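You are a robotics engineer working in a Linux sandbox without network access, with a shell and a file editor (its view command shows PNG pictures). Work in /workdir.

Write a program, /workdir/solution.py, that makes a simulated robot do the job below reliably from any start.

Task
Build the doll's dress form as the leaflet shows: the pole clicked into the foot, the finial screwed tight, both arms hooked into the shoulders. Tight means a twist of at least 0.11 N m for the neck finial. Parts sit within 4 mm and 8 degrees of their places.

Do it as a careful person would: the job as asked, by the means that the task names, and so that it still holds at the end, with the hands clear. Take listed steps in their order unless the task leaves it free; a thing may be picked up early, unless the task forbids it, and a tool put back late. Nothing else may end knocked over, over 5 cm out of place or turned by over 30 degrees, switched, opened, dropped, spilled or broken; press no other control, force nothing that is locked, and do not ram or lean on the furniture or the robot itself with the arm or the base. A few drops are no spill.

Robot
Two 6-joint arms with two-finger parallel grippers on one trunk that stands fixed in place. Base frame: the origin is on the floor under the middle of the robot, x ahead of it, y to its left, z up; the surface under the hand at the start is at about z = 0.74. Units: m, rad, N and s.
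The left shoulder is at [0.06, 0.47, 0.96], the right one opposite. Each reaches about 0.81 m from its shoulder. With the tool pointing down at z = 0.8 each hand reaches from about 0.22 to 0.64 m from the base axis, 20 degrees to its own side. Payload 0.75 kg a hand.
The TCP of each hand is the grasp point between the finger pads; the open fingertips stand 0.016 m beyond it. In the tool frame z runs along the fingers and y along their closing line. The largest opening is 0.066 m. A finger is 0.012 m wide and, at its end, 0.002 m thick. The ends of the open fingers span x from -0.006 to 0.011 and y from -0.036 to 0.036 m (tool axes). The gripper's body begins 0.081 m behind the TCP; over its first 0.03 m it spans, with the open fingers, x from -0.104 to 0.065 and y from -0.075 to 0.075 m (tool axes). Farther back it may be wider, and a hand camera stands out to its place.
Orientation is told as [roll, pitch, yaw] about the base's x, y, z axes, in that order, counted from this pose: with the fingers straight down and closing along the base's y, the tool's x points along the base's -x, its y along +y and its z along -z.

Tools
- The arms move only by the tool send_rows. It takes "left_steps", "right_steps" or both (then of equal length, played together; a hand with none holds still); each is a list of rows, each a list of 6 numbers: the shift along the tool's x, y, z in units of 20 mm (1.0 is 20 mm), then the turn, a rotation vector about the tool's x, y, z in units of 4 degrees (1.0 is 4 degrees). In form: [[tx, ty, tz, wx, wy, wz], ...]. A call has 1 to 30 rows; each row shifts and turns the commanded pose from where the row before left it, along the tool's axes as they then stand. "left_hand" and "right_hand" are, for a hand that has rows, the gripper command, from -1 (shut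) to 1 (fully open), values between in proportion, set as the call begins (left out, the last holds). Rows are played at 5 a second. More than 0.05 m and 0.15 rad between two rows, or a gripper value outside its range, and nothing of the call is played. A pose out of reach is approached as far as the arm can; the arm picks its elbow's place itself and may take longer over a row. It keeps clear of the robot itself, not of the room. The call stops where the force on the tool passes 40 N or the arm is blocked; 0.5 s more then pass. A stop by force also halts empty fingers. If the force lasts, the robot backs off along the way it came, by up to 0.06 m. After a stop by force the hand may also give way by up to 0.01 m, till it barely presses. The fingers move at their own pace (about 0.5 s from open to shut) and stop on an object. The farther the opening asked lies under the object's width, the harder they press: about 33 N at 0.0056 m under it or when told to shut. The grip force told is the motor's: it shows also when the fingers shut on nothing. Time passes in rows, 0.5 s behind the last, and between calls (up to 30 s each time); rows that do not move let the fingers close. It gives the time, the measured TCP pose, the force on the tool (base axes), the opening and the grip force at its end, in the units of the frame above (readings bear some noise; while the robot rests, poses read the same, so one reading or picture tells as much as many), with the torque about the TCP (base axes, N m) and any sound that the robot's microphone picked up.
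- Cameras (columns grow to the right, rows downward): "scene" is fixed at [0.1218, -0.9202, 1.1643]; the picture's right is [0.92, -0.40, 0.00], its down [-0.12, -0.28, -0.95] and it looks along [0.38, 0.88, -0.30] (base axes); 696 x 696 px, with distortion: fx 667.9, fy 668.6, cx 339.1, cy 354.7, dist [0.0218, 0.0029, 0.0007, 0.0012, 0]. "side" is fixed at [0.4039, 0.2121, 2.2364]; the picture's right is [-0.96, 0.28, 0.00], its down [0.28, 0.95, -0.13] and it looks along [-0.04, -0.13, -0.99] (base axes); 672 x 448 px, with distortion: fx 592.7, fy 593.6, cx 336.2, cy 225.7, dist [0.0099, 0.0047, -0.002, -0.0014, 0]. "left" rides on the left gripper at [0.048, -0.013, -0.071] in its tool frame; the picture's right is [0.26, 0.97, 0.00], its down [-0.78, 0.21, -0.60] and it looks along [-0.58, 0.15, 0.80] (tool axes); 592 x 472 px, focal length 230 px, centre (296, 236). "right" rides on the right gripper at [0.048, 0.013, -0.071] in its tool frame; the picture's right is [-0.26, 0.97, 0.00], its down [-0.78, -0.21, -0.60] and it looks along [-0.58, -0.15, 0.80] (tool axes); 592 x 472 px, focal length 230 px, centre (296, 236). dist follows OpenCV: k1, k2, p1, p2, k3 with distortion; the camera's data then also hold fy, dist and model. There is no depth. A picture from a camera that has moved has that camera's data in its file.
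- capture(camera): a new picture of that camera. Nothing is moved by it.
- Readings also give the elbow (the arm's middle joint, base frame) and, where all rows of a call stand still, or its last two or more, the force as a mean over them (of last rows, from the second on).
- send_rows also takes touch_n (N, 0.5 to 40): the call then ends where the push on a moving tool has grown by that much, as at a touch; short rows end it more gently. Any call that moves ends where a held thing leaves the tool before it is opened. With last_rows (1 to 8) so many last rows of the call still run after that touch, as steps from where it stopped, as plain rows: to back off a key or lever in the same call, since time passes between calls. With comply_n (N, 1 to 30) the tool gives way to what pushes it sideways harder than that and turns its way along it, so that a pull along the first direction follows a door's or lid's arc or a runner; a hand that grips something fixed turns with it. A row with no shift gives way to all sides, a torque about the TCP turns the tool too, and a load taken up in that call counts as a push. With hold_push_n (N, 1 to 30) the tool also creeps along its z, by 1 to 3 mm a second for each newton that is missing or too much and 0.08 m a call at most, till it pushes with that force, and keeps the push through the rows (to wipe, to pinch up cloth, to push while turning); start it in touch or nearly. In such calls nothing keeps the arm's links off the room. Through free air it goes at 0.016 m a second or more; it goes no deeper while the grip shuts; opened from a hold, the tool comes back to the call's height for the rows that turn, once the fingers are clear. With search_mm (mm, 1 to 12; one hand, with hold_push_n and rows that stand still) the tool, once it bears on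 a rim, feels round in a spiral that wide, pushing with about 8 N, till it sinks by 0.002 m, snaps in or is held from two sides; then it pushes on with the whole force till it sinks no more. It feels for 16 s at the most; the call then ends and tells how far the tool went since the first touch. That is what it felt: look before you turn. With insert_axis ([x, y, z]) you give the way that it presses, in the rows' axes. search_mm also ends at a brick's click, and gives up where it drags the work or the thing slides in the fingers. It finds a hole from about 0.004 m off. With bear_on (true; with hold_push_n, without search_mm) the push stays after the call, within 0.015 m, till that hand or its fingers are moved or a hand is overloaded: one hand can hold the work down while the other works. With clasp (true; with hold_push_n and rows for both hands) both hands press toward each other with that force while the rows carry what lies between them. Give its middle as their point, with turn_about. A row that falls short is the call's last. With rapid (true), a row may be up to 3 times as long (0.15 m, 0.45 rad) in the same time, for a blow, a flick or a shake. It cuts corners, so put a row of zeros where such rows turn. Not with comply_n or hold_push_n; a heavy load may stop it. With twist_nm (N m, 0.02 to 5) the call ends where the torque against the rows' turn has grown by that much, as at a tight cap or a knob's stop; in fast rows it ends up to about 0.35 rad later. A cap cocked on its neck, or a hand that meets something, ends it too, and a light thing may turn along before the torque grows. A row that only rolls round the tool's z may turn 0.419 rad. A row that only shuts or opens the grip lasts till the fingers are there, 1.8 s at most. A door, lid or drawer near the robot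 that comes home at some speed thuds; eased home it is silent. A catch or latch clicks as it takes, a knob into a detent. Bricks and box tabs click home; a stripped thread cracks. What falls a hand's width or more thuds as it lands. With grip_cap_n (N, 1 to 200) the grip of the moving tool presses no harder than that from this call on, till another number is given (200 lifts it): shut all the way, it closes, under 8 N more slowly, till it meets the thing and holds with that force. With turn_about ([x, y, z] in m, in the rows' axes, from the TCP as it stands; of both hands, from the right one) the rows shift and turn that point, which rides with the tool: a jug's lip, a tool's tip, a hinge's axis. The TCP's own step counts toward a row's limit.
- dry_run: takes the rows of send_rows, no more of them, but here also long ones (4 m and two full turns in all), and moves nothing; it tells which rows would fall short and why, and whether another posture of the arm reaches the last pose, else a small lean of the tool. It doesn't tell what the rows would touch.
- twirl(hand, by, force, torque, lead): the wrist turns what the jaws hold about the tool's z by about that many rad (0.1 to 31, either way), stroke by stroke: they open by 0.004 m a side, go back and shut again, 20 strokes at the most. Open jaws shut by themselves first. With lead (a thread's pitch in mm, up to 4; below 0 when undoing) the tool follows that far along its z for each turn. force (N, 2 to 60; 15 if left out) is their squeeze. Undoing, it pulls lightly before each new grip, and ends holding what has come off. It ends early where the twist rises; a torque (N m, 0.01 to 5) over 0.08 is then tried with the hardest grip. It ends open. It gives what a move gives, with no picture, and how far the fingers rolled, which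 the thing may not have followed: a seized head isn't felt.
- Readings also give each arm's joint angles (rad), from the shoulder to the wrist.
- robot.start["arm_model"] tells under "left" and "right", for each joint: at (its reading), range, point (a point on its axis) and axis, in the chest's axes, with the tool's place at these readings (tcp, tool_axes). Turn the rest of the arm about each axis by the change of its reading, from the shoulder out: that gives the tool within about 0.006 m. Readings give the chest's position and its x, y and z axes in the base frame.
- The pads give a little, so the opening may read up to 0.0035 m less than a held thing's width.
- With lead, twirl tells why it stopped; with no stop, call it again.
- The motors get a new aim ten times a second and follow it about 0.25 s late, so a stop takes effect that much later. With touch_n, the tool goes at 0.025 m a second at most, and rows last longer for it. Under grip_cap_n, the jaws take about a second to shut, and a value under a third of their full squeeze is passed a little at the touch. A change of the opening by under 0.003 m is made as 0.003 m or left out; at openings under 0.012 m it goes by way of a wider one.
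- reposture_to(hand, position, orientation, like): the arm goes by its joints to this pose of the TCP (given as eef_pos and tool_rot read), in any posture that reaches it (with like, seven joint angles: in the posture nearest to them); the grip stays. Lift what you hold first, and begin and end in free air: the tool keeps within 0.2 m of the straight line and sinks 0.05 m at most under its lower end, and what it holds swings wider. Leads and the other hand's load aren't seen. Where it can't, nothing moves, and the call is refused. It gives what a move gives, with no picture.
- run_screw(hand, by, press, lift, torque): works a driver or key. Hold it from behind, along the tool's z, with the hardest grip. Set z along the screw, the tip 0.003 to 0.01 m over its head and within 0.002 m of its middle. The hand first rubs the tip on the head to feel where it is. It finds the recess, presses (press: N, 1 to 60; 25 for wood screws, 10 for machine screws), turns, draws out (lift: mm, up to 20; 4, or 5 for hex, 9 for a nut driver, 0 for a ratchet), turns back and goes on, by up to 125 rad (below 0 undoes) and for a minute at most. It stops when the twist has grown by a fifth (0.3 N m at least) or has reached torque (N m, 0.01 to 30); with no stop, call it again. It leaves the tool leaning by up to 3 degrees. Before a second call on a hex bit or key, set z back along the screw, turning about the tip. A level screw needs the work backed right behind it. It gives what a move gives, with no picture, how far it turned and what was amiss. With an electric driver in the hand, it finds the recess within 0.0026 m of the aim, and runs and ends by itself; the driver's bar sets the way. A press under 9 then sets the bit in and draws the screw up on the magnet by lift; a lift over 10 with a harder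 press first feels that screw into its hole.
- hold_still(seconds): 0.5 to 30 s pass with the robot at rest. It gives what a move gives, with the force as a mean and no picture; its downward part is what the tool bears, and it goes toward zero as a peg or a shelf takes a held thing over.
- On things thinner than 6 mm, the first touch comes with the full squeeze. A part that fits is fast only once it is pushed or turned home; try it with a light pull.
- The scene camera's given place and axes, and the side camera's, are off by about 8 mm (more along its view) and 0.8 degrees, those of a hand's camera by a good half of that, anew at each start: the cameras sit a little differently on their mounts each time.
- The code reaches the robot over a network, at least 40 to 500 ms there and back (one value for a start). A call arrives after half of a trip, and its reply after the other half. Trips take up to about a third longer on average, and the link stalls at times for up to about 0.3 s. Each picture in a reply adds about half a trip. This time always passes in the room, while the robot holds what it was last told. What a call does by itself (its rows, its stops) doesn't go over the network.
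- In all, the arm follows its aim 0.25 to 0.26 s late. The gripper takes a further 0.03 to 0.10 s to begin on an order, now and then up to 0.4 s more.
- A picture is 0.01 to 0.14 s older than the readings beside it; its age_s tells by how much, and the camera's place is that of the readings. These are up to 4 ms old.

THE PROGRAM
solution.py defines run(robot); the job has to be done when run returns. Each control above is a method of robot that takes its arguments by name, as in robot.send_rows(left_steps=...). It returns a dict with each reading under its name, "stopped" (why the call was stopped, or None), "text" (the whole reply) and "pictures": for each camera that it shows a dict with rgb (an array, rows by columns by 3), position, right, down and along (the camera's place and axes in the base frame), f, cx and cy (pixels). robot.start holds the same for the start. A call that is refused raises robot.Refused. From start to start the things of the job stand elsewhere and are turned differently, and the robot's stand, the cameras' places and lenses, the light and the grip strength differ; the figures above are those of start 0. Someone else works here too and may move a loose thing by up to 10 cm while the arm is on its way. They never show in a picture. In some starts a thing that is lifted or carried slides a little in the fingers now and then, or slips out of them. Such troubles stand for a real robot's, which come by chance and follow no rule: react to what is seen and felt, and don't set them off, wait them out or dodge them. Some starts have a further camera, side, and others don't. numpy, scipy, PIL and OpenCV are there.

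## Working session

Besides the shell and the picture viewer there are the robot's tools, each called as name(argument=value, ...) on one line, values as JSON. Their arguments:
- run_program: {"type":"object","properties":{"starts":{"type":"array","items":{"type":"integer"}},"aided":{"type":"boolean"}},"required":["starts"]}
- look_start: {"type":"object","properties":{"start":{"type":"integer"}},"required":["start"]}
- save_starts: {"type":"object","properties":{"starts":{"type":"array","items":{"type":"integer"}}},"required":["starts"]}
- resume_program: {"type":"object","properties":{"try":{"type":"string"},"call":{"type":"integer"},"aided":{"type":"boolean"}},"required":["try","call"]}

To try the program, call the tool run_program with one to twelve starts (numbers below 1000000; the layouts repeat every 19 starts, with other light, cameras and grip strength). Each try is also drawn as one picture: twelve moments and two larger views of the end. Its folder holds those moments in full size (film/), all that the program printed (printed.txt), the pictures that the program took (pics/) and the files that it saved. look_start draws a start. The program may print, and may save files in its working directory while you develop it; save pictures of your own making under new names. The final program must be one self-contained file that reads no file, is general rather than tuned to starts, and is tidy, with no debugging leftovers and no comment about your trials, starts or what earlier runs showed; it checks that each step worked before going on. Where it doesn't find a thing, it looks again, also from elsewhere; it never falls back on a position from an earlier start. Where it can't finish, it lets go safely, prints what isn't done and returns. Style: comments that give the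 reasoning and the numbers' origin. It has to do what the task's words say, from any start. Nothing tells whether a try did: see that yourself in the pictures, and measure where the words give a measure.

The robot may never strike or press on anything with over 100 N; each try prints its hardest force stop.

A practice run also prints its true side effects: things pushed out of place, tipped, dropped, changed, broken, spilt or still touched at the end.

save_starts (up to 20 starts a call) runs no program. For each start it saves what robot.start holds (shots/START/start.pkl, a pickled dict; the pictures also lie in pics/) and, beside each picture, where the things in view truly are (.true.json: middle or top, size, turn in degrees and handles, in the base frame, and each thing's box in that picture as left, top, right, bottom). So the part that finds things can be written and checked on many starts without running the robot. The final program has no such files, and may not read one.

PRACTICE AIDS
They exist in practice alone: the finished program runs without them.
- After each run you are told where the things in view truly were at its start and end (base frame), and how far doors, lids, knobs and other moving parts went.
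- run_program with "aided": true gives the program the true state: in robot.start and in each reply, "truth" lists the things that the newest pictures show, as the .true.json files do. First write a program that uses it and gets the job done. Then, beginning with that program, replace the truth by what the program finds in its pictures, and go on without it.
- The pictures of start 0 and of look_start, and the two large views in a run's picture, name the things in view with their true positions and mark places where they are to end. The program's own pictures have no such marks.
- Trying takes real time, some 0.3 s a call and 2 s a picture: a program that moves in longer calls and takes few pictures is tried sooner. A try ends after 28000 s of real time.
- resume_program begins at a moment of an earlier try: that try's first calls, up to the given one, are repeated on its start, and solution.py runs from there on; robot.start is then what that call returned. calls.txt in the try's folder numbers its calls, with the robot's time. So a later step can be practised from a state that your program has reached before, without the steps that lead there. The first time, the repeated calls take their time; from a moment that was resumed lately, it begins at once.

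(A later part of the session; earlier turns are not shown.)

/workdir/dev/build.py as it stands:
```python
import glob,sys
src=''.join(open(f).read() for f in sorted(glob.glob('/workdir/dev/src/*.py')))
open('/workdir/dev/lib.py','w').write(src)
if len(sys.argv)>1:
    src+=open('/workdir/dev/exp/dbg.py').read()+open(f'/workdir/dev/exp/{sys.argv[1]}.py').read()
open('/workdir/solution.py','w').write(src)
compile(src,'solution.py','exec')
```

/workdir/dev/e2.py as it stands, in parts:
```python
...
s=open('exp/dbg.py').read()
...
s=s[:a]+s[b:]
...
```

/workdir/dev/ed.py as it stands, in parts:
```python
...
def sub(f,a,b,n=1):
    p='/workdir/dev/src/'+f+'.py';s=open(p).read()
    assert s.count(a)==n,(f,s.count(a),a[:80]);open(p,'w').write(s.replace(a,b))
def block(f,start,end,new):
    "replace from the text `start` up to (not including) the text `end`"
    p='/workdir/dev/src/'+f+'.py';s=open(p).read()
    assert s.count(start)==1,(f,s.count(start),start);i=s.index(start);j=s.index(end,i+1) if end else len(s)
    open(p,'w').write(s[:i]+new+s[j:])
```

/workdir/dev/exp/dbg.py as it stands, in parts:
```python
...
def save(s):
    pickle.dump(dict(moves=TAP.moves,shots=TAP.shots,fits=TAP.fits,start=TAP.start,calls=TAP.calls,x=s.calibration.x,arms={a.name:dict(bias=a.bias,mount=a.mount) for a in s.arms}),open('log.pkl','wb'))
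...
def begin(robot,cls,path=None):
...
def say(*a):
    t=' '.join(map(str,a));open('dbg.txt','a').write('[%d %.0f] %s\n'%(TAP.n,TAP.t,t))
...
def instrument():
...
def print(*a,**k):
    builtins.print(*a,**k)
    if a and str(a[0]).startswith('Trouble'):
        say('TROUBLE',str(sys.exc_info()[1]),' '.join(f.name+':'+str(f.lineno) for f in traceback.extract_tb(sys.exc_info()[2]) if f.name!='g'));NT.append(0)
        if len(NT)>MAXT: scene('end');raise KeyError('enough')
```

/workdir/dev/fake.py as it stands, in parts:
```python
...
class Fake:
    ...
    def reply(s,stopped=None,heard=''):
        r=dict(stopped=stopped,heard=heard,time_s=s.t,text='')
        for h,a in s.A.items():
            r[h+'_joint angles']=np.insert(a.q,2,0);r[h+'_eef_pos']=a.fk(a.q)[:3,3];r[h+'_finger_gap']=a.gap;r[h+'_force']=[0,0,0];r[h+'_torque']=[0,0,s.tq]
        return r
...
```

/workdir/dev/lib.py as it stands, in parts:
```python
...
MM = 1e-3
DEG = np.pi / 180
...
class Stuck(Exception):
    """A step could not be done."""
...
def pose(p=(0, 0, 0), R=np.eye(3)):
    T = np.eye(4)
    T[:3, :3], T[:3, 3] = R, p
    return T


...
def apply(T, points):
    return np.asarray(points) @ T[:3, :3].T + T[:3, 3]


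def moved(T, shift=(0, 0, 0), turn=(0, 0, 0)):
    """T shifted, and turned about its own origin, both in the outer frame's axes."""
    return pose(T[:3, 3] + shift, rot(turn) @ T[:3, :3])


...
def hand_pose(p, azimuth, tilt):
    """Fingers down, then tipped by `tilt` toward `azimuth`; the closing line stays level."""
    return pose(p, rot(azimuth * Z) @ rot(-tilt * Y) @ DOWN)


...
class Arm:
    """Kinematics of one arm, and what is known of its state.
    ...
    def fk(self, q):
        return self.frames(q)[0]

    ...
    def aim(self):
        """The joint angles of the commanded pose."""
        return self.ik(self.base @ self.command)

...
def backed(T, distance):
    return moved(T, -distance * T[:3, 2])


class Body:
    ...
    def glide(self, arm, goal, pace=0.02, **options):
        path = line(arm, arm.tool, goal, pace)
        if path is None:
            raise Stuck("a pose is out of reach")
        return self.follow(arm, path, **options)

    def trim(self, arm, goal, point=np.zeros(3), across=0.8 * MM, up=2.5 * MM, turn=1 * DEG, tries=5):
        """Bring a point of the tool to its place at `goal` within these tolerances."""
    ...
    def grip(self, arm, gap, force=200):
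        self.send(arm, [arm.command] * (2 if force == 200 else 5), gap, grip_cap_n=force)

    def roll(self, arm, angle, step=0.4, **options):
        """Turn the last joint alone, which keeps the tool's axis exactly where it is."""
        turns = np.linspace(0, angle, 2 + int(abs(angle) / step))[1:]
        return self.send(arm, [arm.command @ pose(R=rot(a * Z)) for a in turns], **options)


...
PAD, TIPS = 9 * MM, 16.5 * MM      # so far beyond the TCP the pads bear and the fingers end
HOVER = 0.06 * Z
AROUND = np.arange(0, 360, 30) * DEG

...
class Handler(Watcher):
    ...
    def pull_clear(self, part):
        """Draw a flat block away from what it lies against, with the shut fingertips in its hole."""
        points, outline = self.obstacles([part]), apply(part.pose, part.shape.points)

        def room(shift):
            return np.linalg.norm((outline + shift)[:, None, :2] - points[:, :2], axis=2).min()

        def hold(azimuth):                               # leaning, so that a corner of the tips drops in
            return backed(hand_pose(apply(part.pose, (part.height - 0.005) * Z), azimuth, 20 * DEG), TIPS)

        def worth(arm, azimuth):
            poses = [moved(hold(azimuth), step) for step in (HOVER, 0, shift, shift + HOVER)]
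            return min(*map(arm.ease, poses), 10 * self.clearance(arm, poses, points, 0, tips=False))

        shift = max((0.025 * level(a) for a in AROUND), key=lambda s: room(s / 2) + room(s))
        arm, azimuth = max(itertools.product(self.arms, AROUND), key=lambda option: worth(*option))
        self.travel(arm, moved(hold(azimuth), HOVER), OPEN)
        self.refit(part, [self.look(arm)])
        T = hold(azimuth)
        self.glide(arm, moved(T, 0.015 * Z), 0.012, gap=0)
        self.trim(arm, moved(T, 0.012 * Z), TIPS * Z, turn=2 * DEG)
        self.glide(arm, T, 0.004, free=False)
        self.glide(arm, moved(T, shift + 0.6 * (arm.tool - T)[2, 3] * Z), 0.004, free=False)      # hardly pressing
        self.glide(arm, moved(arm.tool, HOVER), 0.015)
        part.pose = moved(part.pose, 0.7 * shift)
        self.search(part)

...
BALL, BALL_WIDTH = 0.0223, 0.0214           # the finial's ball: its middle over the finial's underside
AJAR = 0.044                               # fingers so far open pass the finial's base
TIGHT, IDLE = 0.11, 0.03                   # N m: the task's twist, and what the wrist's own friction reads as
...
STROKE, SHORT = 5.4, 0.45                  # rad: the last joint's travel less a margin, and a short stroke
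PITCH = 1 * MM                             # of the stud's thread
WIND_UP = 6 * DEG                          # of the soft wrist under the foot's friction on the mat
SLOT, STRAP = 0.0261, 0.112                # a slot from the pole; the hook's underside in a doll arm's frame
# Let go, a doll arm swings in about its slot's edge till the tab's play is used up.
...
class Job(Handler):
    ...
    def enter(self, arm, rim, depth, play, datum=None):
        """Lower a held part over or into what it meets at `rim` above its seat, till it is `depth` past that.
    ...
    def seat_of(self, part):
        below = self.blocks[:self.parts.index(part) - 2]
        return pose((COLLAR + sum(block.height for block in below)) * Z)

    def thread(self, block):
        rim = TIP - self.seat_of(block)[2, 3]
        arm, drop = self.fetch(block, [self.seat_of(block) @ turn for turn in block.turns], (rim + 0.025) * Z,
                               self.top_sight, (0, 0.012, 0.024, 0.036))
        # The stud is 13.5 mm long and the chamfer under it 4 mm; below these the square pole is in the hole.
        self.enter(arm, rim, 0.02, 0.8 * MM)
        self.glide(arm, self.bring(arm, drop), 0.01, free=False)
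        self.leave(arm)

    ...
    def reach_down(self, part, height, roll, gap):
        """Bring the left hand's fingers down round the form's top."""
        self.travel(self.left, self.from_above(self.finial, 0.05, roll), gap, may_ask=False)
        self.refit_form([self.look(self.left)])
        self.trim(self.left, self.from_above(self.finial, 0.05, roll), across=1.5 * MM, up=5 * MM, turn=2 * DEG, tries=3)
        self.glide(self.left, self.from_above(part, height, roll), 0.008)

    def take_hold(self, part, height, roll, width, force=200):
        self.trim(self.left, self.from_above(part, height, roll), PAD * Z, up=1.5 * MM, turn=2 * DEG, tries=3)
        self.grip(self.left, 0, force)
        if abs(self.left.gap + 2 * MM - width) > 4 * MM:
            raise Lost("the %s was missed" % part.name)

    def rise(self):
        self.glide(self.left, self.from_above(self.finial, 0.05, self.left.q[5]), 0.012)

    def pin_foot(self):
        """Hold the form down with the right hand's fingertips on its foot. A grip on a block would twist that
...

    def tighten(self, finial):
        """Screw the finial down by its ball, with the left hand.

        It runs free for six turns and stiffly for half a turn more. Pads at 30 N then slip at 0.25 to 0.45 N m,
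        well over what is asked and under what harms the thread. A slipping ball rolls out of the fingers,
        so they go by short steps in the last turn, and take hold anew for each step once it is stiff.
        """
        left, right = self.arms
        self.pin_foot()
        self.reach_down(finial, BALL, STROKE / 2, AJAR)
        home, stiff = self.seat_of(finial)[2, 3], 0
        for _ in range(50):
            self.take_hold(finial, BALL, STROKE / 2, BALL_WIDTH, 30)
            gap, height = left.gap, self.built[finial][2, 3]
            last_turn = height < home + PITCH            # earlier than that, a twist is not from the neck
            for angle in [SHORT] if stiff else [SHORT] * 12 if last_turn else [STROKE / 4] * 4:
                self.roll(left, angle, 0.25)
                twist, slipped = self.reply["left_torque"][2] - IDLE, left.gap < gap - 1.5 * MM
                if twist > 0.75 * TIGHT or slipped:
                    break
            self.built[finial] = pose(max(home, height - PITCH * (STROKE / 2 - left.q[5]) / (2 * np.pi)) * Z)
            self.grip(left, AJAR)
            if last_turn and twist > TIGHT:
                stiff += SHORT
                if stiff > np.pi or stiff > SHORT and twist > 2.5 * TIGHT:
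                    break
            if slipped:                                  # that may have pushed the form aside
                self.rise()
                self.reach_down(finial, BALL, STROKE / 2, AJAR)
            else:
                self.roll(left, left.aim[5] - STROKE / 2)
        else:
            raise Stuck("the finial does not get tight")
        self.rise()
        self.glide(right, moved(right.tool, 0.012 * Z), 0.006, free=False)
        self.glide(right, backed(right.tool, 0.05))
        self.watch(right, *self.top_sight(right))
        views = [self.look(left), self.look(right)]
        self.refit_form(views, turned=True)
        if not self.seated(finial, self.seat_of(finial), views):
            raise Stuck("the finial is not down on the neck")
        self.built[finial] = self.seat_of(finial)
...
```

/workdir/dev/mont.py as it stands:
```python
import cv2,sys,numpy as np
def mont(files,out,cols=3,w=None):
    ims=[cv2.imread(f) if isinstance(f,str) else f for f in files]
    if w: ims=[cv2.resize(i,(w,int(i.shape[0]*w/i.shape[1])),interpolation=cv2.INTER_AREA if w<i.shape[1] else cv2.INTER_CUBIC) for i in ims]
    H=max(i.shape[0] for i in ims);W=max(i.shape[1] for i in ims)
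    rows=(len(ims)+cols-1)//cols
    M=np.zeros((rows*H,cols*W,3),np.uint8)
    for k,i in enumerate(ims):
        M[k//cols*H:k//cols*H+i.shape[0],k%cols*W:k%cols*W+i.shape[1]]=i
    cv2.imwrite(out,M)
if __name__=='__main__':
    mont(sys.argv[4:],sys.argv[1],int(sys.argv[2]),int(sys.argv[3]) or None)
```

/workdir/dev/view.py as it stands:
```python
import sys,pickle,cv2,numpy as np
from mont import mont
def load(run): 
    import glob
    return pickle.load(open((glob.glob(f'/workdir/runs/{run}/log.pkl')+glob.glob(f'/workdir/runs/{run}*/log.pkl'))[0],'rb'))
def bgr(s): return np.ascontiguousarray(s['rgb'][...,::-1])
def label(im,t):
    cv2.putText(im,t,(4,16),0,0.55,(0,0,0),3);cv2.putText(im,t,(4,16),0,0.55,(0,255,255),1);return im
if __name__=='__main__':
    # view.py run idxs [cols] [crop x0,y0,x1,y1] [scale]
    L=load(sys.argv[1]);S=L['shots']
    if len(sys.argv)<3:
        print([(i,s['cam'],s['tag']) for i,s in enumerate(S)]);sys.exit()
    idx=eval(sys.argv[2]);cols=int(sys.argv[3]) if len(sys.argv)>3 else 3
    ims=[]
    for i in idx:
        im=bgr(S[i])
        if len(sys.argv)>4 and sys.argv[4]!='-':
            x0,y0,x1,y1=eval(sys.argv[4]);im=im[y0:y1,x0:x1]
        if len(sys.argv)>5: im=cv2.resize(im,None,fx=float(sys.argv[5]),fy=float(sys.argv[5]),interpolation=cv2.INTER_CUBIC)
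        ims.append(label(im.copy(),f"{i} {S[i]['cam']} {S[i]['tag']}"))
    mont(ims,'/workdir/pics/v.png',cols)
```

```bash
cd /workdir/runs && grep -E "start|stroke|step|ball|base|undo|STOP|Error|Lost" 040_start47/dbg.txt | cut -c1-220; cat 040_start47/printed.txt
```

```text
[278 534] start rel 0 tq [0.0, -0.01] gap 0.0439 q6 2.70 | fin [0.345, 0.05, 1.016] y-62 t0 [1.0, 1.032] | foot [0.345, 0.05, 0.754] y-88 t0 snap
[283 542] stroke0 rel 310 tq [-0.01, 0.02] gap 0.0193 q6 -2.69 | fin [0.345, 0.05, 1.015] y-12 t0 [0.999, 1.031] | foot [0.345, 0.05, 0.754] y-88 t0 snap
[289 554] stroke1 rel 617 tq [0.02, 0.02] gap 0.0193 q6 -2.69 | fin [0.345, 0.05, 1.014] y41 t0 [0.998, 1.03] | foot [0.345, 0.05, 0.754] y-88 t0 snap
[295 566] stroke2 rel 927 tq [0.0, 0.04] gap 0.0196 q6 -2.70 | fin [0.345, 0.05, 1.013] y91 t0 [0.997, 1.029] | foot [0.345, 0.05, 0.754] y-88 t0 snap
[304 582] stroke3 rel 1237 tq [0.07, 0.08] gap 0.0192 q6 -2.69 | fin [0.344, 0.05, 1.012] y141 t0 [0.996, 1.028] | foot [0.345, 0.05, 0.754] y-88 t0 snap
[313 598] stroke4 rel 1544 tq [0.0, 0.01] gap 0.0193 q6 -2.69 | fin [0.345, 0.05, 1.011] y-167 t0 [0.995, 1.027] | foot [0.345, 0.05, 0.754] y-88 t0 snap
[322 614] stroke5 rel 1853 tq [0.06, 0.05] gap 0.0193 q6 -2.69 | fin [0.345, 0.05, 1.01] y-116 t0 [0.994, 1.026] | foot [0.345, 0.05, 0.754] y-88 t0 snap
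[330 628] stroke6 rel 2111 tq [0.04, 0.02] gap 0.0193 q6 -1.79 | fin [0.345, 0.05, 1.01] y-14 t0 [0.994, 1.026] | foot [0.345, 0.05, 0.754] y-88 t0 snap
[337 639] step0 rel 2122 tq [0.04, 0.1] gap 0.0195 q6 2.50 | fin [0.345, 0.05, 1.01] y-25 t0 [0.994, 1.026] | foot [0.345, 0.05, 0.754] y-88 t0 snap
[340 641] step1 rel 2134 tq [0.05, 0.06] gap 0.0195 q6 2.31 | fin [0.345, 0.05, 1.01] y-37 t0 [0.994, 1.026] | foot [0.345, 0.05, 0.754] y-88 t0 snap
[343 644] step2 rel 2145 tq [0.11, 0.12] gap 0.0195 q6 2.11 | fin [0.345, 0.05, 1.01] y-48 t0 [0.994, 1.026] | foot [0.345, 0.05, 0.754] y-88 t0 snap
[346 647] step3 rel 2150 tq [0.14, 0.13] gap 0.0193 q6 1.91 | fin [0.345, 0.05, 1.01] y-53 t0 [0.994, 1.026] | foot [0.345, 0.05, 0.754] y-88 t0 snap
[355 658] step4 rel 2159 tq [0.33, 0.25] gap 0.0196 q6 2.52 | fin [0.345, 0.05, 1.01] y-62 t0 [0.994, 1.026] | foot [0.345, 0.05, 0.754] y-88 t0 snap
[361 665] step5 rel 2159 tq [0.26, 0.23] gap 0.0195 q6 2.51 | fin [0.345, 0.05, 1.01] y-62 t0 [0.994, 1.026] | foot [0.345, 0.05, 0.754] y-88 t0 snap
[370 676] step6 rel 2159 tq [0.27, 0.26] gap 0.0195 q6 2.52 | fin [0.345, 0.05, 1.01] y-62 t0 [0.994, 1.026] | foot [0.345, 0.05, 0.754] y-88 t0 snap
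[381 696] base0 rel 2159 tq [0.18, 0.19, 0.17, 0.14] gap 0.0306 q6 2.56 | fin [0.345, 0.05, 1.01] y-62 t0 [0.994, 1.026] | foot [0.345, 0.05, 0.754] y-88 t0 snap
[392 716] base1 rel 2159 tq [0.12, 0.1, 0.07, 0.03] gap 0.0304 q6 2.49 | fin [0.345, 0.05, 1.01] y-62 t0 [0.994, 1.026] | foot [0.345, 0.05, 0.754] y-89 t0 snap
[401 734] base2 rel 2159 tq [0.28, 0.22, 0.2, 0.22] gap 0.0304 q6 2.43 | fin [0.345, 0.05, 1.01] y-62 t0 [0.994, 1.026] | foot [0.345, 0.05, 0.754] y-89 t0 snap
[409 749] base3 rel 2160 tq [0.36, 0.4, 0.27, 0.24] gap 0.0306 q6 2.36 | fin [0.345, 0.05, 1.01] y-63 t0 [0.994, 1.026] | foot [0.345, 0.05, 0.754] y-89 t0 snap
[420 769] base4 rel 2160 tq [0.32, 0.31, 0.28, 0.21] gap 0.0307 q6 2.29 | fin [0.345, 0.05, 1.01] y-63 t0 [0.993, 1.026] | foot [0.345, 0.05, 0.754] y-89 t0 snap
[431 789] base5 rel 2160 tq [0.25, 0.19, 0.19, 0.15] gap 0.0309 q6 2.22 | fin [0.345, 0.05, 1.01] y-63 t0 [0.994, 1.026] | foot [0.345, 0.05, 0.754] y-89 t0 snap
[442 809] base6 rel 2160 tq [0.18, 0.2, 0.04, 0.08] gap 0.0309 q6 2.14 | fin [0.345, 0.05, 1.01] y-63 t0 [0.994, 1.026] | foot [0.345, 0.05, 0.754] y-89 t0 snap
[450 824] base7 rel 2160 tq [0.11, 0.09, 0.03, 0.11] gap 0.0307 q6 2.07 | fin [0.345, 0.05, 1.01] y-63 t0 [0.994, 1.026] | foot [0.345, 0.05, 0.754] y-89 t0 snap
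[463 848] undo0 rel 2158 tq [-0.2, -0.18, -0.17, -0.14] gap 0.0304 q6 -0.28 | fin [0.345, 0.05, 1.01] y-61 t0 [0.994, 1.026] | foot [0.345, 0.05, 0.754] y-89 t0 snap
[468 860] undo1 rel 2156 tq [-0.2, -0.11, -0.11, -0.06] gap 0.0304 q6 -0.23 | fin [0.345, 0.05, 1.01] y-59 t0 [0.994, 1.026] | foot [0.345, 0.05, 0.754] y-89 t0 snap
[473 872] undo2 rel 2154 tq [-0.23, -0.2, -0.12, -0.11] gap 0.0304 q6 -0.20 | fin [0.345, 0.05, 1.01] y-57 t0 [0.994, 1.026] | foot [0.345, 0.05, 0.754] y-89 t0 snap
[478 884] undo3 rel 2152 tq [-0.14, -0.17, -0.11, -0.12] gap 0.0304 q6 -0.15 | fin [0.345, 0.05, 1.01] y-55 t0 [0.994, 1.026] | foot [0.345, 0.05, 0.754] y-89 t0 snap
[483 897] undo4 rel 2146 tq [-0.18, -0.12, -0.11, -0.12] gap 0.0304 q6 -0.05 | fin [0.345, 0.05, 1.01] y-49 t0 [0.994, 1.026] | foot [0.345, 0.05, 0.754] y-89 t0 snap
[488 910] undo5 rel 2140 tq [-0.17, -0.1, -0.12, -0.08] gap 0.0304 q6 0.05 | fin [0.345, 0.05, 1.01] y-43 t0 [0.994, 1.026] | foot [0.345, 0.05, 0.754] y-89 t0 snap
[493 922] undo6 rel 2133 tq [-0.12, -0.07, -0.04, -0.07] gap 0.0304 q6 0.15 | fin [0.345, 0.05, 1.01] y-36 t0 [0.994, 1.026] | foot [0.345, 0.05, 0.754] y-89 t0 snap
[498 935] undo7 rel 2128 tq [-0.07, -0.06, -0.03, -0.02] gap 0.0304 q6 0.25 | fin [0.345, 0.05, 1.01] y-31 t0 [0.994, 1.026] | foot [0.345, 0.05, 0.754] y-89 t0 snap
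[503 948] undo8 rel 2122 tq [-0.07, -0.05, -0.04, -0.08] gap 0.0304 q6 0.35 | fin [0.345, 0.05, 1.01] y-25 t0 [0.994, 1.026] | foot [0.345, 0.05, 0.754] y-89 t0 snap
[508 960] undo9 rel 2116 tq [-0.08, -0.08, -0.05, -0.09] gap 0.0304 q6 0.45 | fin [0.345, 0.05, 1.01] y-19 t0 [0.994, 1.026] | foot [0.345, 0.05, 0.754] y-89 t0 snap
[513 973] undo10 rel 2110 tq [-0.07, -0.04, -0.03, -0.04] gap 0.0304 q6 0.55 | fin [0.345, 0.05, 1.01] y-13 t0 [0.994, 1.026] | foot [0.345, 0.05, 0.754] y-89 t0 snap
[518 986] undo11 rel 2105 tq [-0.05, -0.04, -0.04, -0.04] gap 0.0304 q6 0.65 | fin [0.345, 0.05, 1.01] y-8 t0 [0.994, 1.026] | foot [0.345, 0.05, 0.754] y-89 t0 snap
```

```bash
cd /workdir/dev && cat yw.py; for s in 38 39 40 41 45 47 48 49; do echo "== $s"; python3 yw.py 036_start$s 0 2>&1 | awk 'NR%9==0 || 0' | tail -4; python3 yw.py 036_start$s 0 2>&1 | tail -1; done
```

```text
# yw.py RUN lo : yaws of the stack against the foot, over time
from view import *
L=load(sys.argv[1]);last=None;lo=int(sys.argv[2])
order=['square pole','pole sleeve','hip block','waist disc','waist block','chest block','shoulder block','neck block']
for i,s in enumerate(L['shots']):
    t=s.get('truth')
    if not t or s['n']<lo: continue
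    t=t['things'] if isinstance(t,dict) else t
    f=[x for x in t if 'foot' in x['name']]
    if not f: continue
    f=f[0];st=sorted([x for x in t if x['name'] in order and np.hypot(*np.subtract(x['centre'],f['centre'])[:2])<.006],key=lambda x:x['centre'][2]-('square' in x['name']))
    row='foot %s y%.0f t%.0f | '%(f['centre'][:2],f['yaw'],f['tilt'])+' '.join('%s %+.0f'%(x['name'].split()[1 if 'disc' in x['name'] or 'pole' in x['name'] else 0],(x['yaw']-f['yaw']+45)%90-45) for x in st)
    if row!=last: print(i,s['n'],s['tag'],row)
    last=row
== 38
14 119 hip foot [0.343, 0.076] y-89 t0 | pole +0 sleeve +0 hip -1
40 227 chest foot [0.343, 0.076] y-89 t0 | pole +0 sleeve -1 hip -1 disc -1 waist +0 disc -2 chest -1
77 466 second arm foot [0.342, 0.078] y4 t0 | pole +0 sleeve +0 hip -4 disc -4 waist -3 disc -5 chest -5 shoulder -5 neck -5
85 497 second arm foot [0.342, 0.078] y4 t0 | pole +0 sleeve +0 hip -4 disc -4 waist -3 disc -5 chest -5 shoulder -4 neck -5
== 39
24 164 waist foot [0.348, 0.049] y-88 t0 | pole +0 sleeve +0 hip -1 disc +0 waist -3
61 308 finial foot [0.348, 0.049] y-88 t0 | pole +0 sleeve +0 hip -1 disc +0 waist -2 disc +0 chest -1 shoulder -2 neck +0
80 474 second arm foot [0.352, 0.052] y10 t0 | pole +0 sleeve -4 hip -5 disc -4 waist -7 disc -5 chest -6 shoulder -6 neck -5
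== 40
21 131 lower disc foot [0.348, 0.047] y-88 t0 | pole +0 sleeve +0 hip -2 disc +0
60 391 finial foot [0.349, 0.049] y-91 t0 | pole +0 sleeve -1 hip -2 disc -1 waist -2 disc -1 chest -3 shoulder -1 neck +0
76 446 second arm foot [0.352, 0.049] y1 t0 | pole +0 sleeve -1 hip -2 disc -1 waist -3 disc -1 chest -4 shoulder -2 neck -1
== 41
15 116 hip foot [0.337, 0.067] y-88 t0 | pole +1 sleeve +1 hip +0
33 186 upper disc foot [0.337, 0.067] y-88 t0 | pole +1 sleeve +1 hip -1 disc +1 waist +1 disc +0
78 470 second arm foot [0.341, 0.069] y2 t0 | pole +1 sleeve +0 hip -3 disc -2 waist -2 disc -2 chest -2 shoulder -2 neck -2
== 45
22 140 lower disc foot [0.347, 0.046] y-89 t0 | pole +0 sleeve +0 hip -1 disc -1
80 351 neck foot [0.346, 0.046] y-89 t0 | pole +0 sleeve +0 hip -1 disc -1 waist -2 disc +0 chest +0 shoulder +0 neck +0
105 567 second arm foot [0.345, 0.049] y4 t0 | pole +1 sleeve -2 hip -3 disc -3 waist -5 disc -4 chest -4 shoulder -4 neck -4
== 47
18 136 lower disc foot [0.345, 0.05] y-88 t0 | pole +1 sleeve -2 hip -2 disc -2
48 252 neck foot [0.345, 0.05] y-88 t0 | pole +1 sleeve -2 hip -2 disc -2 waist +2 disc -1 chest -1 shoulder -2 neck -2
76 470 second arm foot [0.344, 0.053] y5 t0 | pole +0 sleeve -3 hip -3 disc -3 waist +1 disc -3 chest -4 shoulder -4 neck -2
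== 48
42 222 waist foot [0.336, 0.081] y-89 t0 | pole +0 sleeve +0 hip -1 disc +1 waist -2
91 521 first arm foot [0.334, 0.082] y-177 t0 | pole -1 sleeve -1 hip -3 disc -2 waist -3 disc +2 chest -4 shoulder -4 neck -3
94 536 second arm foot [0.336, 0.081] y8 t0 | pole +0 sleeve -2 hip -3 disc -1 waist -3 disc +1 chest -5 shoulder -5 neck -3
== 49
27 174 waist foot [0.344, 0.082] y-89 t0 | pole +1 sleeve +0 hip +0 disc +3 waist -1
58 304 neck foot [0.344, 0.082] y-89 t0 | pole +1 sleeve +0 hip +0 disc +3 waist +0 disc -1 chest +0 shoulder +0 neck +1
83 502 second arm foot [0.345, 0.082] y4 t0 | pole +1 sleeve -2 hip -4 disc +0 waist -3 disc -4 chest -4 shoulder -4 neck -3
```

```bash
cd /workdir/dev && PYTHONPATH=. python3 - <<'EOF'
from ed import *
block('k_job','    def tighten(self, finial):','        self.rise()\n        self.glide(right, moved(right.tool, 0.012 * Z)','''    def tighten(self, finial):
        """Screw the finial down by its ball, with the left hand.

        It runs free for six turns and stiffly for half a turn more, up to a hard stop. There pads at 30 N slip
        at 0.25 to 0.45 N m, well over what is asked and under what harms the thread. A slipping ball rolls out
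        of the fingers, so they go by short steps in the last turn, and take hold anew for each stiff step.
        """
        left, right = self.arms
        self.pin_foot()
        self.reach_down(finial, BALL, STROKE / 2, AJAR)
        home, stiff = self.seat_of(finial)[2, 3], 0
        for _ in range(50):
            self.take_hold(finial, BALL, STROKE / 2, BALL_WIDTH, 30)
            gap, height, twist = left.gap, self.built[finial][2, 3], 0
            last_turn = height < home + PITCH            # earlier than that, a twist is not from the neck
            for angle in [SHORT / 2] * 2 if stiff else [SHORT] * 12 if last_turn else [STROKE / 4] * 4:
                self.roll(left, angle, 0.25)
                twist, slipped = max(twist, self.reply["left_torque"][2] - IDLE), left.gap < gap - 1.5 * MM
                if slipped or twist > 0.75 * TIGHT and not stiff:
                    break
            self.built[finial] = pose(max(home, height - PITCH * (STROKE / 2 - left.q[5]) / (2 * np.pi)) * Z)
            self.grip(left, AJAR)
            if last_turn and twist > TIGHT:
                stiff += SHORT
                if stiff > 1.5 * np.pi:                  # the half turn, and as much again as the pads may have slipped
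                    break
            if slipped:                                  # that may have pushed the form aside
                self.rise()
                self.reach_down(finial, BALL, STROKE / 2, AJAR)
            else:
                self.roll(left, left.aim[5] - STROKE / 2)
        else:
            raise Stuck("the finial does not get tight")
''')
sub('k_job','''        self.enter(arm, rim, 0.02, 0.8 * MM)
''','''        self.enter(arm, rim, 0.02, 0.8 * MM)
        block.seat = moved(block.seat, turn=SKEW * Z)
''')
sub('k_job','''SLOT, STRAP =''','''SKEW = 2 * DEG                             # all later turning drags the blocks clockwise in their play, by twice this
SLOT, STRAP =''')
EOF
cat ed.py; sed -n '/== thread upper/,/CK thread_upper/p' ../runs/036_start45/dbg.txt | cut -c1-200; cat mv.py tl.py fv.py
```

```text
import sys
def sub(f,a,b,n=1):
    p='/workdir/dev/src/'+f+'.py';s=open(p).read()
    assert s.count(a)==n,(f,s.count(a),a[:80]);open(p,'w').write(s.replace(a,b))
def block(f,start,end,new):
    "replace from the text `start` up to (not including) the text `end`"
    p='/workdir/dev/src/'+f+'.py';s=open(p).read()
    assert s.count(start)==1,(f,s.count(start),start);i=s.index(start);j=s.index(end,i+1) if end else len(s)
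    open(p,'w').write(s[:i]+new+s[j:])
[173 385] == thread upper disc
[173 385] pull upper disc [265.5 370.1 744.3] r[   0.    -0.  -177.8] [0.268, 0.369, 0.749] y3 t0 [0.347, 0.046, 0.872] y90 t0
[187 419] search upper disc [265.9 369.  744.3] r[0.  0.  4.1] [0.268, 0.369, 0.749] y4 t0 [0.347, 0.046, 0.872] y90 t0
[187 419] plan left w 0.07 tilt 10 az -176 -90 drop 12
[193 437] pull upper disc [264.8 369.  743.2] r[0.  0.  2.2] [0.268, 0.369, 0.749] y4 t0 [0.347, 0.046, 0.872] y90 t0
[207 465] search upper disc [266.1 368.7 743.7] r[0.  0.  3.7] [0.268, 0.369, 0.749] y4 t0 [0.347, 0.046, 0.872] y90 t0
[207 465] TROUBLE the fingers do not get round the upper disc build:1784 thread:1581 fetch:1469 pick:1359
[214 480] seated waist True 0.94 [ -0.1  -1.    0.4  -3.8  -6.9 -33.9]
[214 480] seated upper disc False 0.24 [-0.5  0.1  0.8  6.4  4.7 -2.2]
[221 496] search upper disc [265.9 369.2 744.7] r[0.  0.  4.8] [0.268, 0.369, 0.749] y4 t0 [0.347, 0.046, 0.872] y90 t0
[221 496] == thread upper disc
[221 496] pull upper disc [265.9 369.2 744.7] r[0.  0.  4.8] [0.268, 0.369, 0.749] y4 t0 [0.347, 0.046, 0.872] y90 t0
[224 509] TROUBLE the upper disc has moved build:1784 thread:1581 fetch:1466 prepare:1326 pull_clear:1311 refit:1182
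[232 529] seated waist True 0.93 [ -0.2  -0.8   0.3  -0.8  -5.3 -11.9]
[232 529] seated upper disc False 0.25 [-0.3  0.2  0.6  8.8  4.4 -6.5]
[239 544] search upper disc [299.6 286.5 744.7] r[0.  0.  8.3] [0.301, 0.286, 0.749] y8 t0 [0.347, 0.046, 0.872] y90 t0
[239 544] == thread upper disc
[239 544] plan left w 0.28 tilt 35 az -172 -90 drop 0
[247 566] picked gap 44.5 from 66
[253 577] compare [ -1.9  -0.7 109.5] r[0.1 0.2 0.4] sup [93. 92. 93. 79. 87. 82.] F [ 5.1 -5.6  5.1]
[255 582] trim True [  0.1   0.4 106.9] r[-0.2  0.2  0.1]
[258 589] leave [-0.1 -0.3  1.3] r[-0.1  0.1 -0.1] F [-0.6  0.9  1.6]
[262 592] seated upper disc True 0.90 [ 0.1 -1.2 -0.4  9.6  4.3 -4. ]
[262 592] CK thread_upper
from view import *
np.set_printoptions(precision=1,suppress=True,linewidth=200)
L=load(sys.argv[1]);lo,hi=int(sys.argv[2]),int(sys.argv[3])
for m in L['moves']:
    if lo<=m['n']<=hi: print(m['n'],m['arm'][0],m['rows'],'e',m['e']*1e3,'F',m['force'],{k:v for k,v in m['k'].items() if v is not None},'q',np.array2string(m['q'],precision=2))
# tl.py RUN names... : truth over time
from view import *
L=load(sys.argv[1]);last=None
lo=int(sys.argv[2]);names=sys.argv[3:]
for i,s in enumerate(L['shots']):
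    t=s.get('truth')
    if not t or s['n']<lo: continue
    t=t['things'] if isinstance(t,dict) else t
    row=' | '.join('%s %s y%.0f t%.0f'%(x['name'][:8],x['centre'],x['yaw'],x['tilt']) for x in t if any(n in x['name'] for n in names))
    if row!=last: print(i,s['n'],s['cam'],row)
    last=row
# fv.py RUN [fit idxs] cols size : overlay logged fits
from view import *
np.set_printoptions(precision=1,suppress=True,linewidth=200)
L=load(sys.argv[1]);F=L['fits'];S=L['shots']
if len(sys.argv)<3:
    for i,f in enumerate(F): print(i,f['n'],f['tag'],f['shape'],'%.2f'%f['support'],f['step']*1e3,[(a,len(b)) for a,b in f['views']])
    sys.exit()
size=int(sys.argv[4]) if len(sys.argv)>4 else 400;ims=[]
for i in eval(sys.argv[2]):
    for k,a in F[i]['views']:
        if k<0: continue
        r=a if len(a) else np.array([[0,0],[592,472.]]);c=(r.min(0)+r.max(0))/2;z=size/max(np.ptp(r,axis=0).max()*1.25,60)
        im=cv2.warpAffine((255*(bgr(S[k])/255.)**.8).astype(np.uint8),np.c_[np.eye(2)*z,size/2-z*c].astype(float),(size,size),flags=cv2.INTER_CUBIC)
        for p in (a-c)*z+size/2: cv2.circle(im,(int(p[0]*8),int(p[1]*8)),6,(255,255,0),-1,16,3)
        ims.append(label(im,'f%d s%d %s %s %.2f'%(i,k,S[k]['cam'][0],F[i]['shape'],F[i]['support'])))
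mont(ims,'/workdir/pics/v.png',int(sys.argv[3]) if len(sys.argv)>3 else 4)
```

```bash
cd /workdir/dev && python3 - <<'EOF'
from view import *
import lib
np.set_printoptions(precision=1,suppress=True,linewidth=200)
L=load('036_start45')
for m in L['moves']:
    if 174<=m['n']<=200:
        A=lib.Arm(m['arm'],L['start']);T=A.fk(m['q']+L['arms'][m['arm']]['bias'])
        print(m['n'],m['arm'][0],m['rows'],'e',m['e']*1e3,'F',m['force'],'gap',m['gap'],'tips',lib.apply(T,[0,0,.0165])*1e3,'z',T[:3,2].round(2)*100)
S=[ (i,s) for i,s in enumerate(L['shots']) if 174<=s['n']<=195]
print([(i,s['n']) for i,s in S])
mont([label(bgr(s),str(s['n'])) for i,s in S[:4]],'/workdir/pics/v.png',2)
t=L['shots'][S[0][0]]['truth']
print([x for x in t if 'tray' in x['name'] or 'disc' in x['name']])
EOF
```

```text
174 l 10 e [ 0.8  1.3 -0.4  2.   0.   3.6] F [ 4.5 -2.5 -4.2] gap 0.065 tips [266.2 371.1 808.8] z [-35.  -0. -94.]
176 l 4 e [ 0.2 -1.   1.4 -0.4 -1.9 -4.2] F [ 0.6 -1.   4. ] gap 0.0 tips [264.9 368.2 764.7] z [-35.  -0. -94.]
177 l 1 e [ 0.   0.6  0.2 -0.3 -2.3  3.6] F [-3.3  1.   1.1] gap 0.0 tips [264.6 369.7 760.5] z [-35.  -0. -94.]
178 l 4 e [ 0.5  0.6  6.9  2.6 -1.4  3.2] F [-11.4   7.8  31.1] gap 0.0 tips [265.1 369.7 755.2] z [-35.  -0. -94.]
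179 l 7 e [ 3.2 -2.5  2.  -4.4 -8.4  1.6] F [-4.4 -0.5  5.3] gap 0.0 tips [267.8 341.5 754.5] z [-34.  -1. -94.]
180 l 4 e [ 0.6  0.1 -1.4  5.9  1.5 -3.3] F [ 0.3 -1.7 -5.2] gap 0.0 tips [268.9 341.9 813.1] z [-34.  -0. -94.]
181 r 11 e [-0.5  0.  -0.8  1.3  1.7 -1.5] F [6.4 5.6 1.6] gap 0.066 tips [ 332.  -298.3  965.6] z [ 24.  11. -97.]
182 l 13 e [ 1.1 -0.   0.2 -0.8 -3.7  0. ] F [ 6.8 -1.9 -0.1] gap 0.066 tips [253.3 409.4 891.6] z [ 10. -24. -97.]
184 l 10 e [-0.2  0.2  0.2  1.5  0.9 -3.9] F [-4.6  3.2 -3.1] gap 0.066 tips [267.6 365.  902.6] z [  -8.    4. -100.]
186 l 10 e [ 0.2  0.3 -0.2 -0.   4.7 -1.1] F [ 3.5 -3.1  0.4] gap 0.066 tips [207.2 359.3 891.8] z [ 24.   2. -97.]
189 l 34 e [-0.8 -0.3  0.8 -1.2 -5.6 -2. ] F [-4.4  3.2  2.6] gap 0.0529 tips [263.8 368.3 808.6] z [-18.  -2. -98.]
191 l 2 e [ 0.1 -0.   0.4 -1.1  1.1  3. ] F [0.2 0.9 3.5] gap 0.0529 tips [263.3 368.6 783.1] z [-18.  -1. -98.]
192 l 5 e [ 0.6 -0.   2.4 -2.8 -0.8  4.9] F [-0.5  0.2 15.8] gap 0.0529 tips [263.6 368.4 752.1] z [-18.  -1. -98.]
193 l 4 e [-0.3  1.2 -1.5  2.5  4.1 -5.4] F [-2.3  1.  -6.3] gap 0.0529 tips [263.1 369.9 805.2] z [-19.  -1. -98.]
194 l 2 e [ 0.7  0.1  0.6 -2.5 -1.6 -0.1] F [-2.7 -0.3 -0.1] gap 0.066 tips [265.4 368.8 808.7] z [-35.  -1. -94.]
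196 l 4 e [ 0.3 -0.5 -0.  -1.3 -0.1 -2.3] F [-0.9  0.   2.6] gap 0.0 tips [265.  368.1 763.3] z [-35.  -0. -94.]
197 l 1 e [ 0.3  0.9  0.1  0.5 -0.4 -2. ] F [-3.1  2.1  2.4] gap 0.0 tips [265.  369.5 760.4] z [-35.  -0. -94.]
198 l 1 e [ 0.4  0.4 -0.   0.9 -0.6 -1.3] F [ 0.7 -0.6  0.3] gap 0.0 tips [265.1 369.1 760.3] z [-35.  -0. -94.]
199 l 4 e [ 1.9  0.3  7.   0.7 -8.4  2.4] F [-11.1   6.1  28.8] gap 0.0 tips [266.6 368.9 755.2] z [-34.  -0. -94.]
200 l 7 e [ 3.4 -2.1  1.7 -5.1 -9.1  3.8] F [ 1.  -1.   5.2] gap 0.0 tips [268.1 341.4 754.2] z [-34.  -1. -94.]
[(32, 175), (33, 183), (34, 185), (35, 187), (36, 190), (37, 195)]
[{'name': 'waist disc', 'centre': [0.268, 0.369, 0.749], 'size': [0.073, 0.046, 0.009], 'yaw': 3.0, 'tilt': 0, 'foot_top_z': [0.745, 0.754]}, {'name': 'waist disc', 'centre': [0.347, 0.046, 0.872], 'size': [0.073, 0.046, 0.009], 'yaw': 90.0, 'tilt': 0, 'foot_top_z': [0.868, 0.877]}, {'name': 'form block tray', 'centre': [0.35, 0.26, 0.746], 'size': [0.28, 0.31, 0.012], 'yaw': -90.0, 'tilt': 0, 'foot_top_z': [0.74, 0.752]}, {'name': 'form fittings tray', 'centre': [0.35, -0.24, 0.748], 'size': [0.28, 0.31, 0.017], 'yaw': -90.0, 'tilt': 0, 'foot_top_z': [0.74, 0.757]}]
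```

View /workdir/pics/v.png

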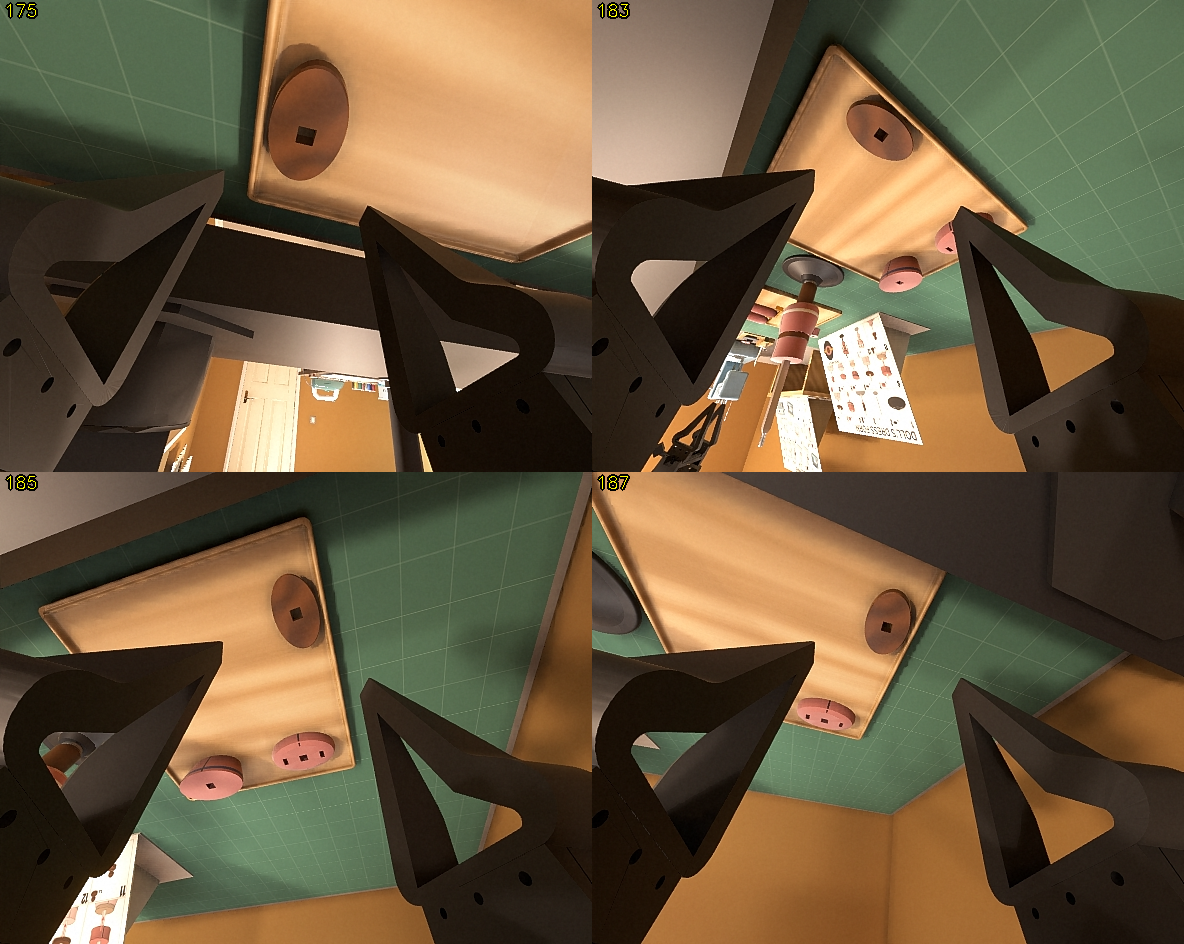

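```bash
cd /workdir/dev && grep -n "FINGER" -A8 src/d_shape.py | head -50; grep -l "\] pull " ../runs/0*/dbg.txt | while read f; do echo $f; grep -A1 "\] pull " $f | cut -c1-150; done | tail -50
```

```text
98:FINGER = boxes((-81, -17, 19, 7, 28), (-46, -23, 26.5, 4, 29), (-40, -19, 23, 3, 24), (16.5, -4, 5.5, 0, 2.5))
99-HAND = [boxes((-112, -23, 25, -75, 75), (-81, -23, 25, -75, 75)),            # the fingers' rail
100-        boxes((-230, -28, 28, -32, 32), (-112, -28, 28, -32, 32)),           # the wrist
101-        boxes((-140, -112, -23, -34, 34), (-108, -118, -23, -34, 34), (-81, -104, -23, -34, 34)),   # a bracket
102-        boxes((-100, 25, 65, -28, 28), (-66, 38, 62, -28, 28))]              # the camera
103-MIRROR = np.diag([1.0, -1, 1, 1])
104-
105-
106-def finger_poses(gap):
--
113:    finger = Shape([FINGER if tips else np.r_[FINGER[:-1], [FINGER[-1] + 0.45 * (FINGER[-2] - FINGER[-1])]]])
114-    return Shape(parts=[(finger, T) for T in finger_poses(gap_mm * MM)] + [(Shape(HAND), np.eye(4))])
../runs/035_start24/dbg.txt
[154 302] pull upper disc [335.9 425.  739.7] r[-0.  0. 15.] [0.335, 0.425, 0.744] y-166 t0 [0.344, 0.047, 0.872] y-89 t0
[170 340] search upper disc [335.6 444.1 742.1] r[ 0.   0.  13.1] [0.335, 0.445, 0.744] y-166 t0 [0.344, 0.047, 0.872] y-89 t0
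../runs/035_start26/dbg.txt
[234 506] pull upper disc [266.1 369.3 744.9] r[   0.    -0.  -177.7] [0.268, 0.369, 0.749] y3 t0 [0.347, 0.046, 0.872] y90 t0
[248 541] search upper disc [266.7 365.8 741.2] r[ 0.  -0.   4.7] [0.268, 0.365, 0.749] y5 t0 [0.347, 0.046, 0.872] y90 t0
../runs/035_start27/dbg.txt
[192 379] pull upper disc [346.2 531.5 739.6] r[   0.    -0.  -171.3] [0.344, 0.084, 0.872] y-90 t0 [0.345, 0.533, 0.744] y-171 t0
[209 420] search upper disc [345.  540.5 742.3] r[-0.   0.  13.4] [0.344, 0.084, 0.872] y-90 t0 [0.345, 0.544, 0.744] y-171 t0
../runs/035_start30/dbg.txt
[250 574] pull upper disc [398.2 471.5 744.4] r[  0.    0.  179.2] [0.332, 0.082, 0.872] y-90 t0 [0.396, 0.468, 0.749] y-2 t0
[265 615] search upper disc [398.  462.5 744.2] r[ 0.   0.  -1.7] [0.332, 0.082, 0.872] y-90 t0 [0.396, 0.464, 0.749] y-2 t0
../runs/035_start34/dbg.txt
[197 396] pull upper disc [541.7 431.8 739.4] r[-0.   0.  21.7] [0.352, 0.047, 0.872] y90 t0 [0.539, 0.431, 0.744] y-159 t0
[214 431] search upper disc [539.4 451.9 741.7] r[ 0.   0.  18.4] [0.352, 0.047, 0.872] y90 t0 [0.537, 0.453, 0.744] y-163 t0
../runs/036_start39/dbg.txt
[175 321] pull upper disc [402.  432.6 739.4] r[-0.   0.   5.9] [0.348, 0.049, 0.872] y92 t0 [0.404, 0.433, 0.744] y-176 t0
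[191 357] search upper disc [403.6 445.4 738.8] r[0.  0.  4.8] [0.348, 0.049, 0.872] y92 t0 [0.405, 0.446, 0.744] y-176 t0
../runs/036_start45/dbg.txt
[173 385] pull upper disc [265.5 370.1 744.3] r[   0.    -0.  -177.8] [0.268, 0.369, 0.749] y3 t0 [0.347, 0.046, 0.872] y90 t0
[187 419] search upper disc [265.9 369.  744.3] r[0.  0.  4.1] [0.268, 0.369, 0.749] y4 t0 [0.347, 0.046, 0.872] y90 t0
--
[193 437] pull upper disc [264.8 369.  743.2] r[0.  0.  2.2] [0.268, 0.369, 0.749] y4 t0 [0.347, 0.046, 0.872] y90 t0
[207 465] search upper disc [266.1 368.7 743.7] r[0.  0.  3.7] [0.268, 0.369, 0.749] y4 t0 [0.347, 0.046, 0.872] y90 t0
--
[221 496] pull upper disc [265.9 369.2 744.7] r[0.  0.  4.8] [0.268, 0.369, 0.749] y4 t0 [0.347, 0.046, 0.872] y90 t0
[224 509] TROUBLE the upper disc has moved build:1784 thread:1581 fetch:1466 prepare:1326 pull_clear:1311 refit:1182
../runs/036_start49/dbg.txt
[186 376] pull upper disc [397.3 469.2 744.9] r[  0.    0.  178.5] [0.343, 0.082, 0.872] y-86 t0 [0.396, 0.468, 0.749] y-2 t0
[201 413] search upper disc [399.1 464.5 742.2] r[ 0.   0.  -2.2] [0.343, 0.082, 0.872] y-86 t0 [0.397, 0.463, 0.749] y-2 t0
```

```bash
cd /workdir/dev && PYTHONPATH=. python3 - <<'EOF'
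from ed import *
sub('j_hand','''        def hold(azimuth):                               # leaning, so that a corner of the tips drops in
            return backed(hand_pose(apply(part.pose, (part.height - 0.005) * Z), azimuth, 20 * DEG), TIPS)
''','''        def hold(azimuth):                               # leaning, since only a corner of the tips fits the hole
            return hand_pose(apply(part.pose, (part.height - 0.005) * Z), azimuth, 30 * DEG) @ pose(-CORNER)
''')
sub('j_hand','''self.trim(arm, moved(T, 0.012 * Z), TIPS * Z, turn=2 * DEG)''','''self.trim(arm, moved(T, 0.012 * Z), CORNER, turn=2 * DEG)''')
sub('j_hand','''HOVER = 0.06 * Z
''','''CORNER = TIPS * Z + 5 * MM * X     # of the fingertips, on the camera's side
HOVER = 0.06 * Z
''')
EOF
cat > exp/p1.py <<'EOF'
def run(robot):
    instrument();b,_=begin(robot,Job,('036_start45','thread_waist'))
    try:
        b.thread(b.blocks[4])
    except BaseException as e: say(traceback.format_exc(-3));print(repr(e))
    save(b)
EOF
python3 build.py p1; grep CK ../runs/036_start45/dbg.txt ../runs/036_start49/dbg.txt | grep waist
```

```text
../runs/036_start45/dbg.txt:[173 385] CK thread_waist
../runs/036_start49/dbg.txt:[186 376] CK thread_waist
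```

resume_program(try="036_start45", call=173, aided=true)

```text
start 45: the program ran to its end; ended at 466 s after 36 calls; force stops 0; side effects: none; picture: runs/041_start45/film.png
truly, at the start (base frame, m): dress form foot middle [0.38, 0.01, 0.754], turned -90.0 degrees; pole sleeve middle [0.494, -0.438, 0.765], turned -107.0 degrees; hip block middle [0.25, 0.195, 0.768], turned -90.0 degrees; waist disc middle [0.268, 0.369, 0.749], turned 3.0 degrees; waist block middle [0.35, 0.195, 0.759], turned -90.0 degrees; waist disc middle [0.324, 0.293, 0.749], turned -4.0 degrees; chest block middle [0.45, 0.195, 0.763], turned -90.0 degrees; shoulder block middle [0.45, 0.33, 0.755], turned -90.0 degrees; neck block middle [0.526, -0.328, 0.752], turned -140.0 degrees; padded arm middle [0.315, -0.223, 0.753], turned -90.0 degrees; padded arm middle [0.315, -0.308, 0.753], turned -90.0 degrees; square pole middle [0.352, -0.14, 0.762], turned -90.0 degrees; neck finial middle [0.45, -0.2, 0.761], turned -90.0 degrees; form block tray middle [0.35, 0.26, 0.746], turned -90.0 degrees; form fittings tray middle [0.35, -0.24, 0.748], turned -90.0 degrees
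truly, at the end (base frame, m): dress form foot middle [0.347, 0.046, 0.754], turned -89.0 degrees; pole sleeve middle [0.347, 0.046, 0.797], turned -89.0 degrees; hip block middle [0.346, 0.046, 0.845], turned -90.0 degrees; waist disc middle [0.347, 0.046, 0.909], turned 88.0 degrees; waist block middle [0.346, 0.046, 0.891], turned -91.0 degrees; waist disc middle [0.347, 0.046, 0.872], turned 90.0 degrees; chest block middle [0.45, 0.195, 0.763], turned -90.0 degrees; shoulder block middle [0.45, 0.33, 0.755], turned -90.0 degrees; neck block middle [0.526, -0.328, 0.752], turned -140.0 degrees; padded arm middle [0.315, -0.223, 0.753], turned -90.0 degrees; padded arm middle [0.315, -0.308, 0.753], turned -90.0 degrees; square pole middle [0.347, 0.046, 0.878], turned -89.0 degrees; neck finial middle [0.45, -0.2, 0.761], turned -90.0 degrees; form block tray middle [0.35, 0.26, 0.746], turned -90.0 degrees; form fittings tray middle [0.35, -0.24, 0.748], turned -90.0 degrees
```

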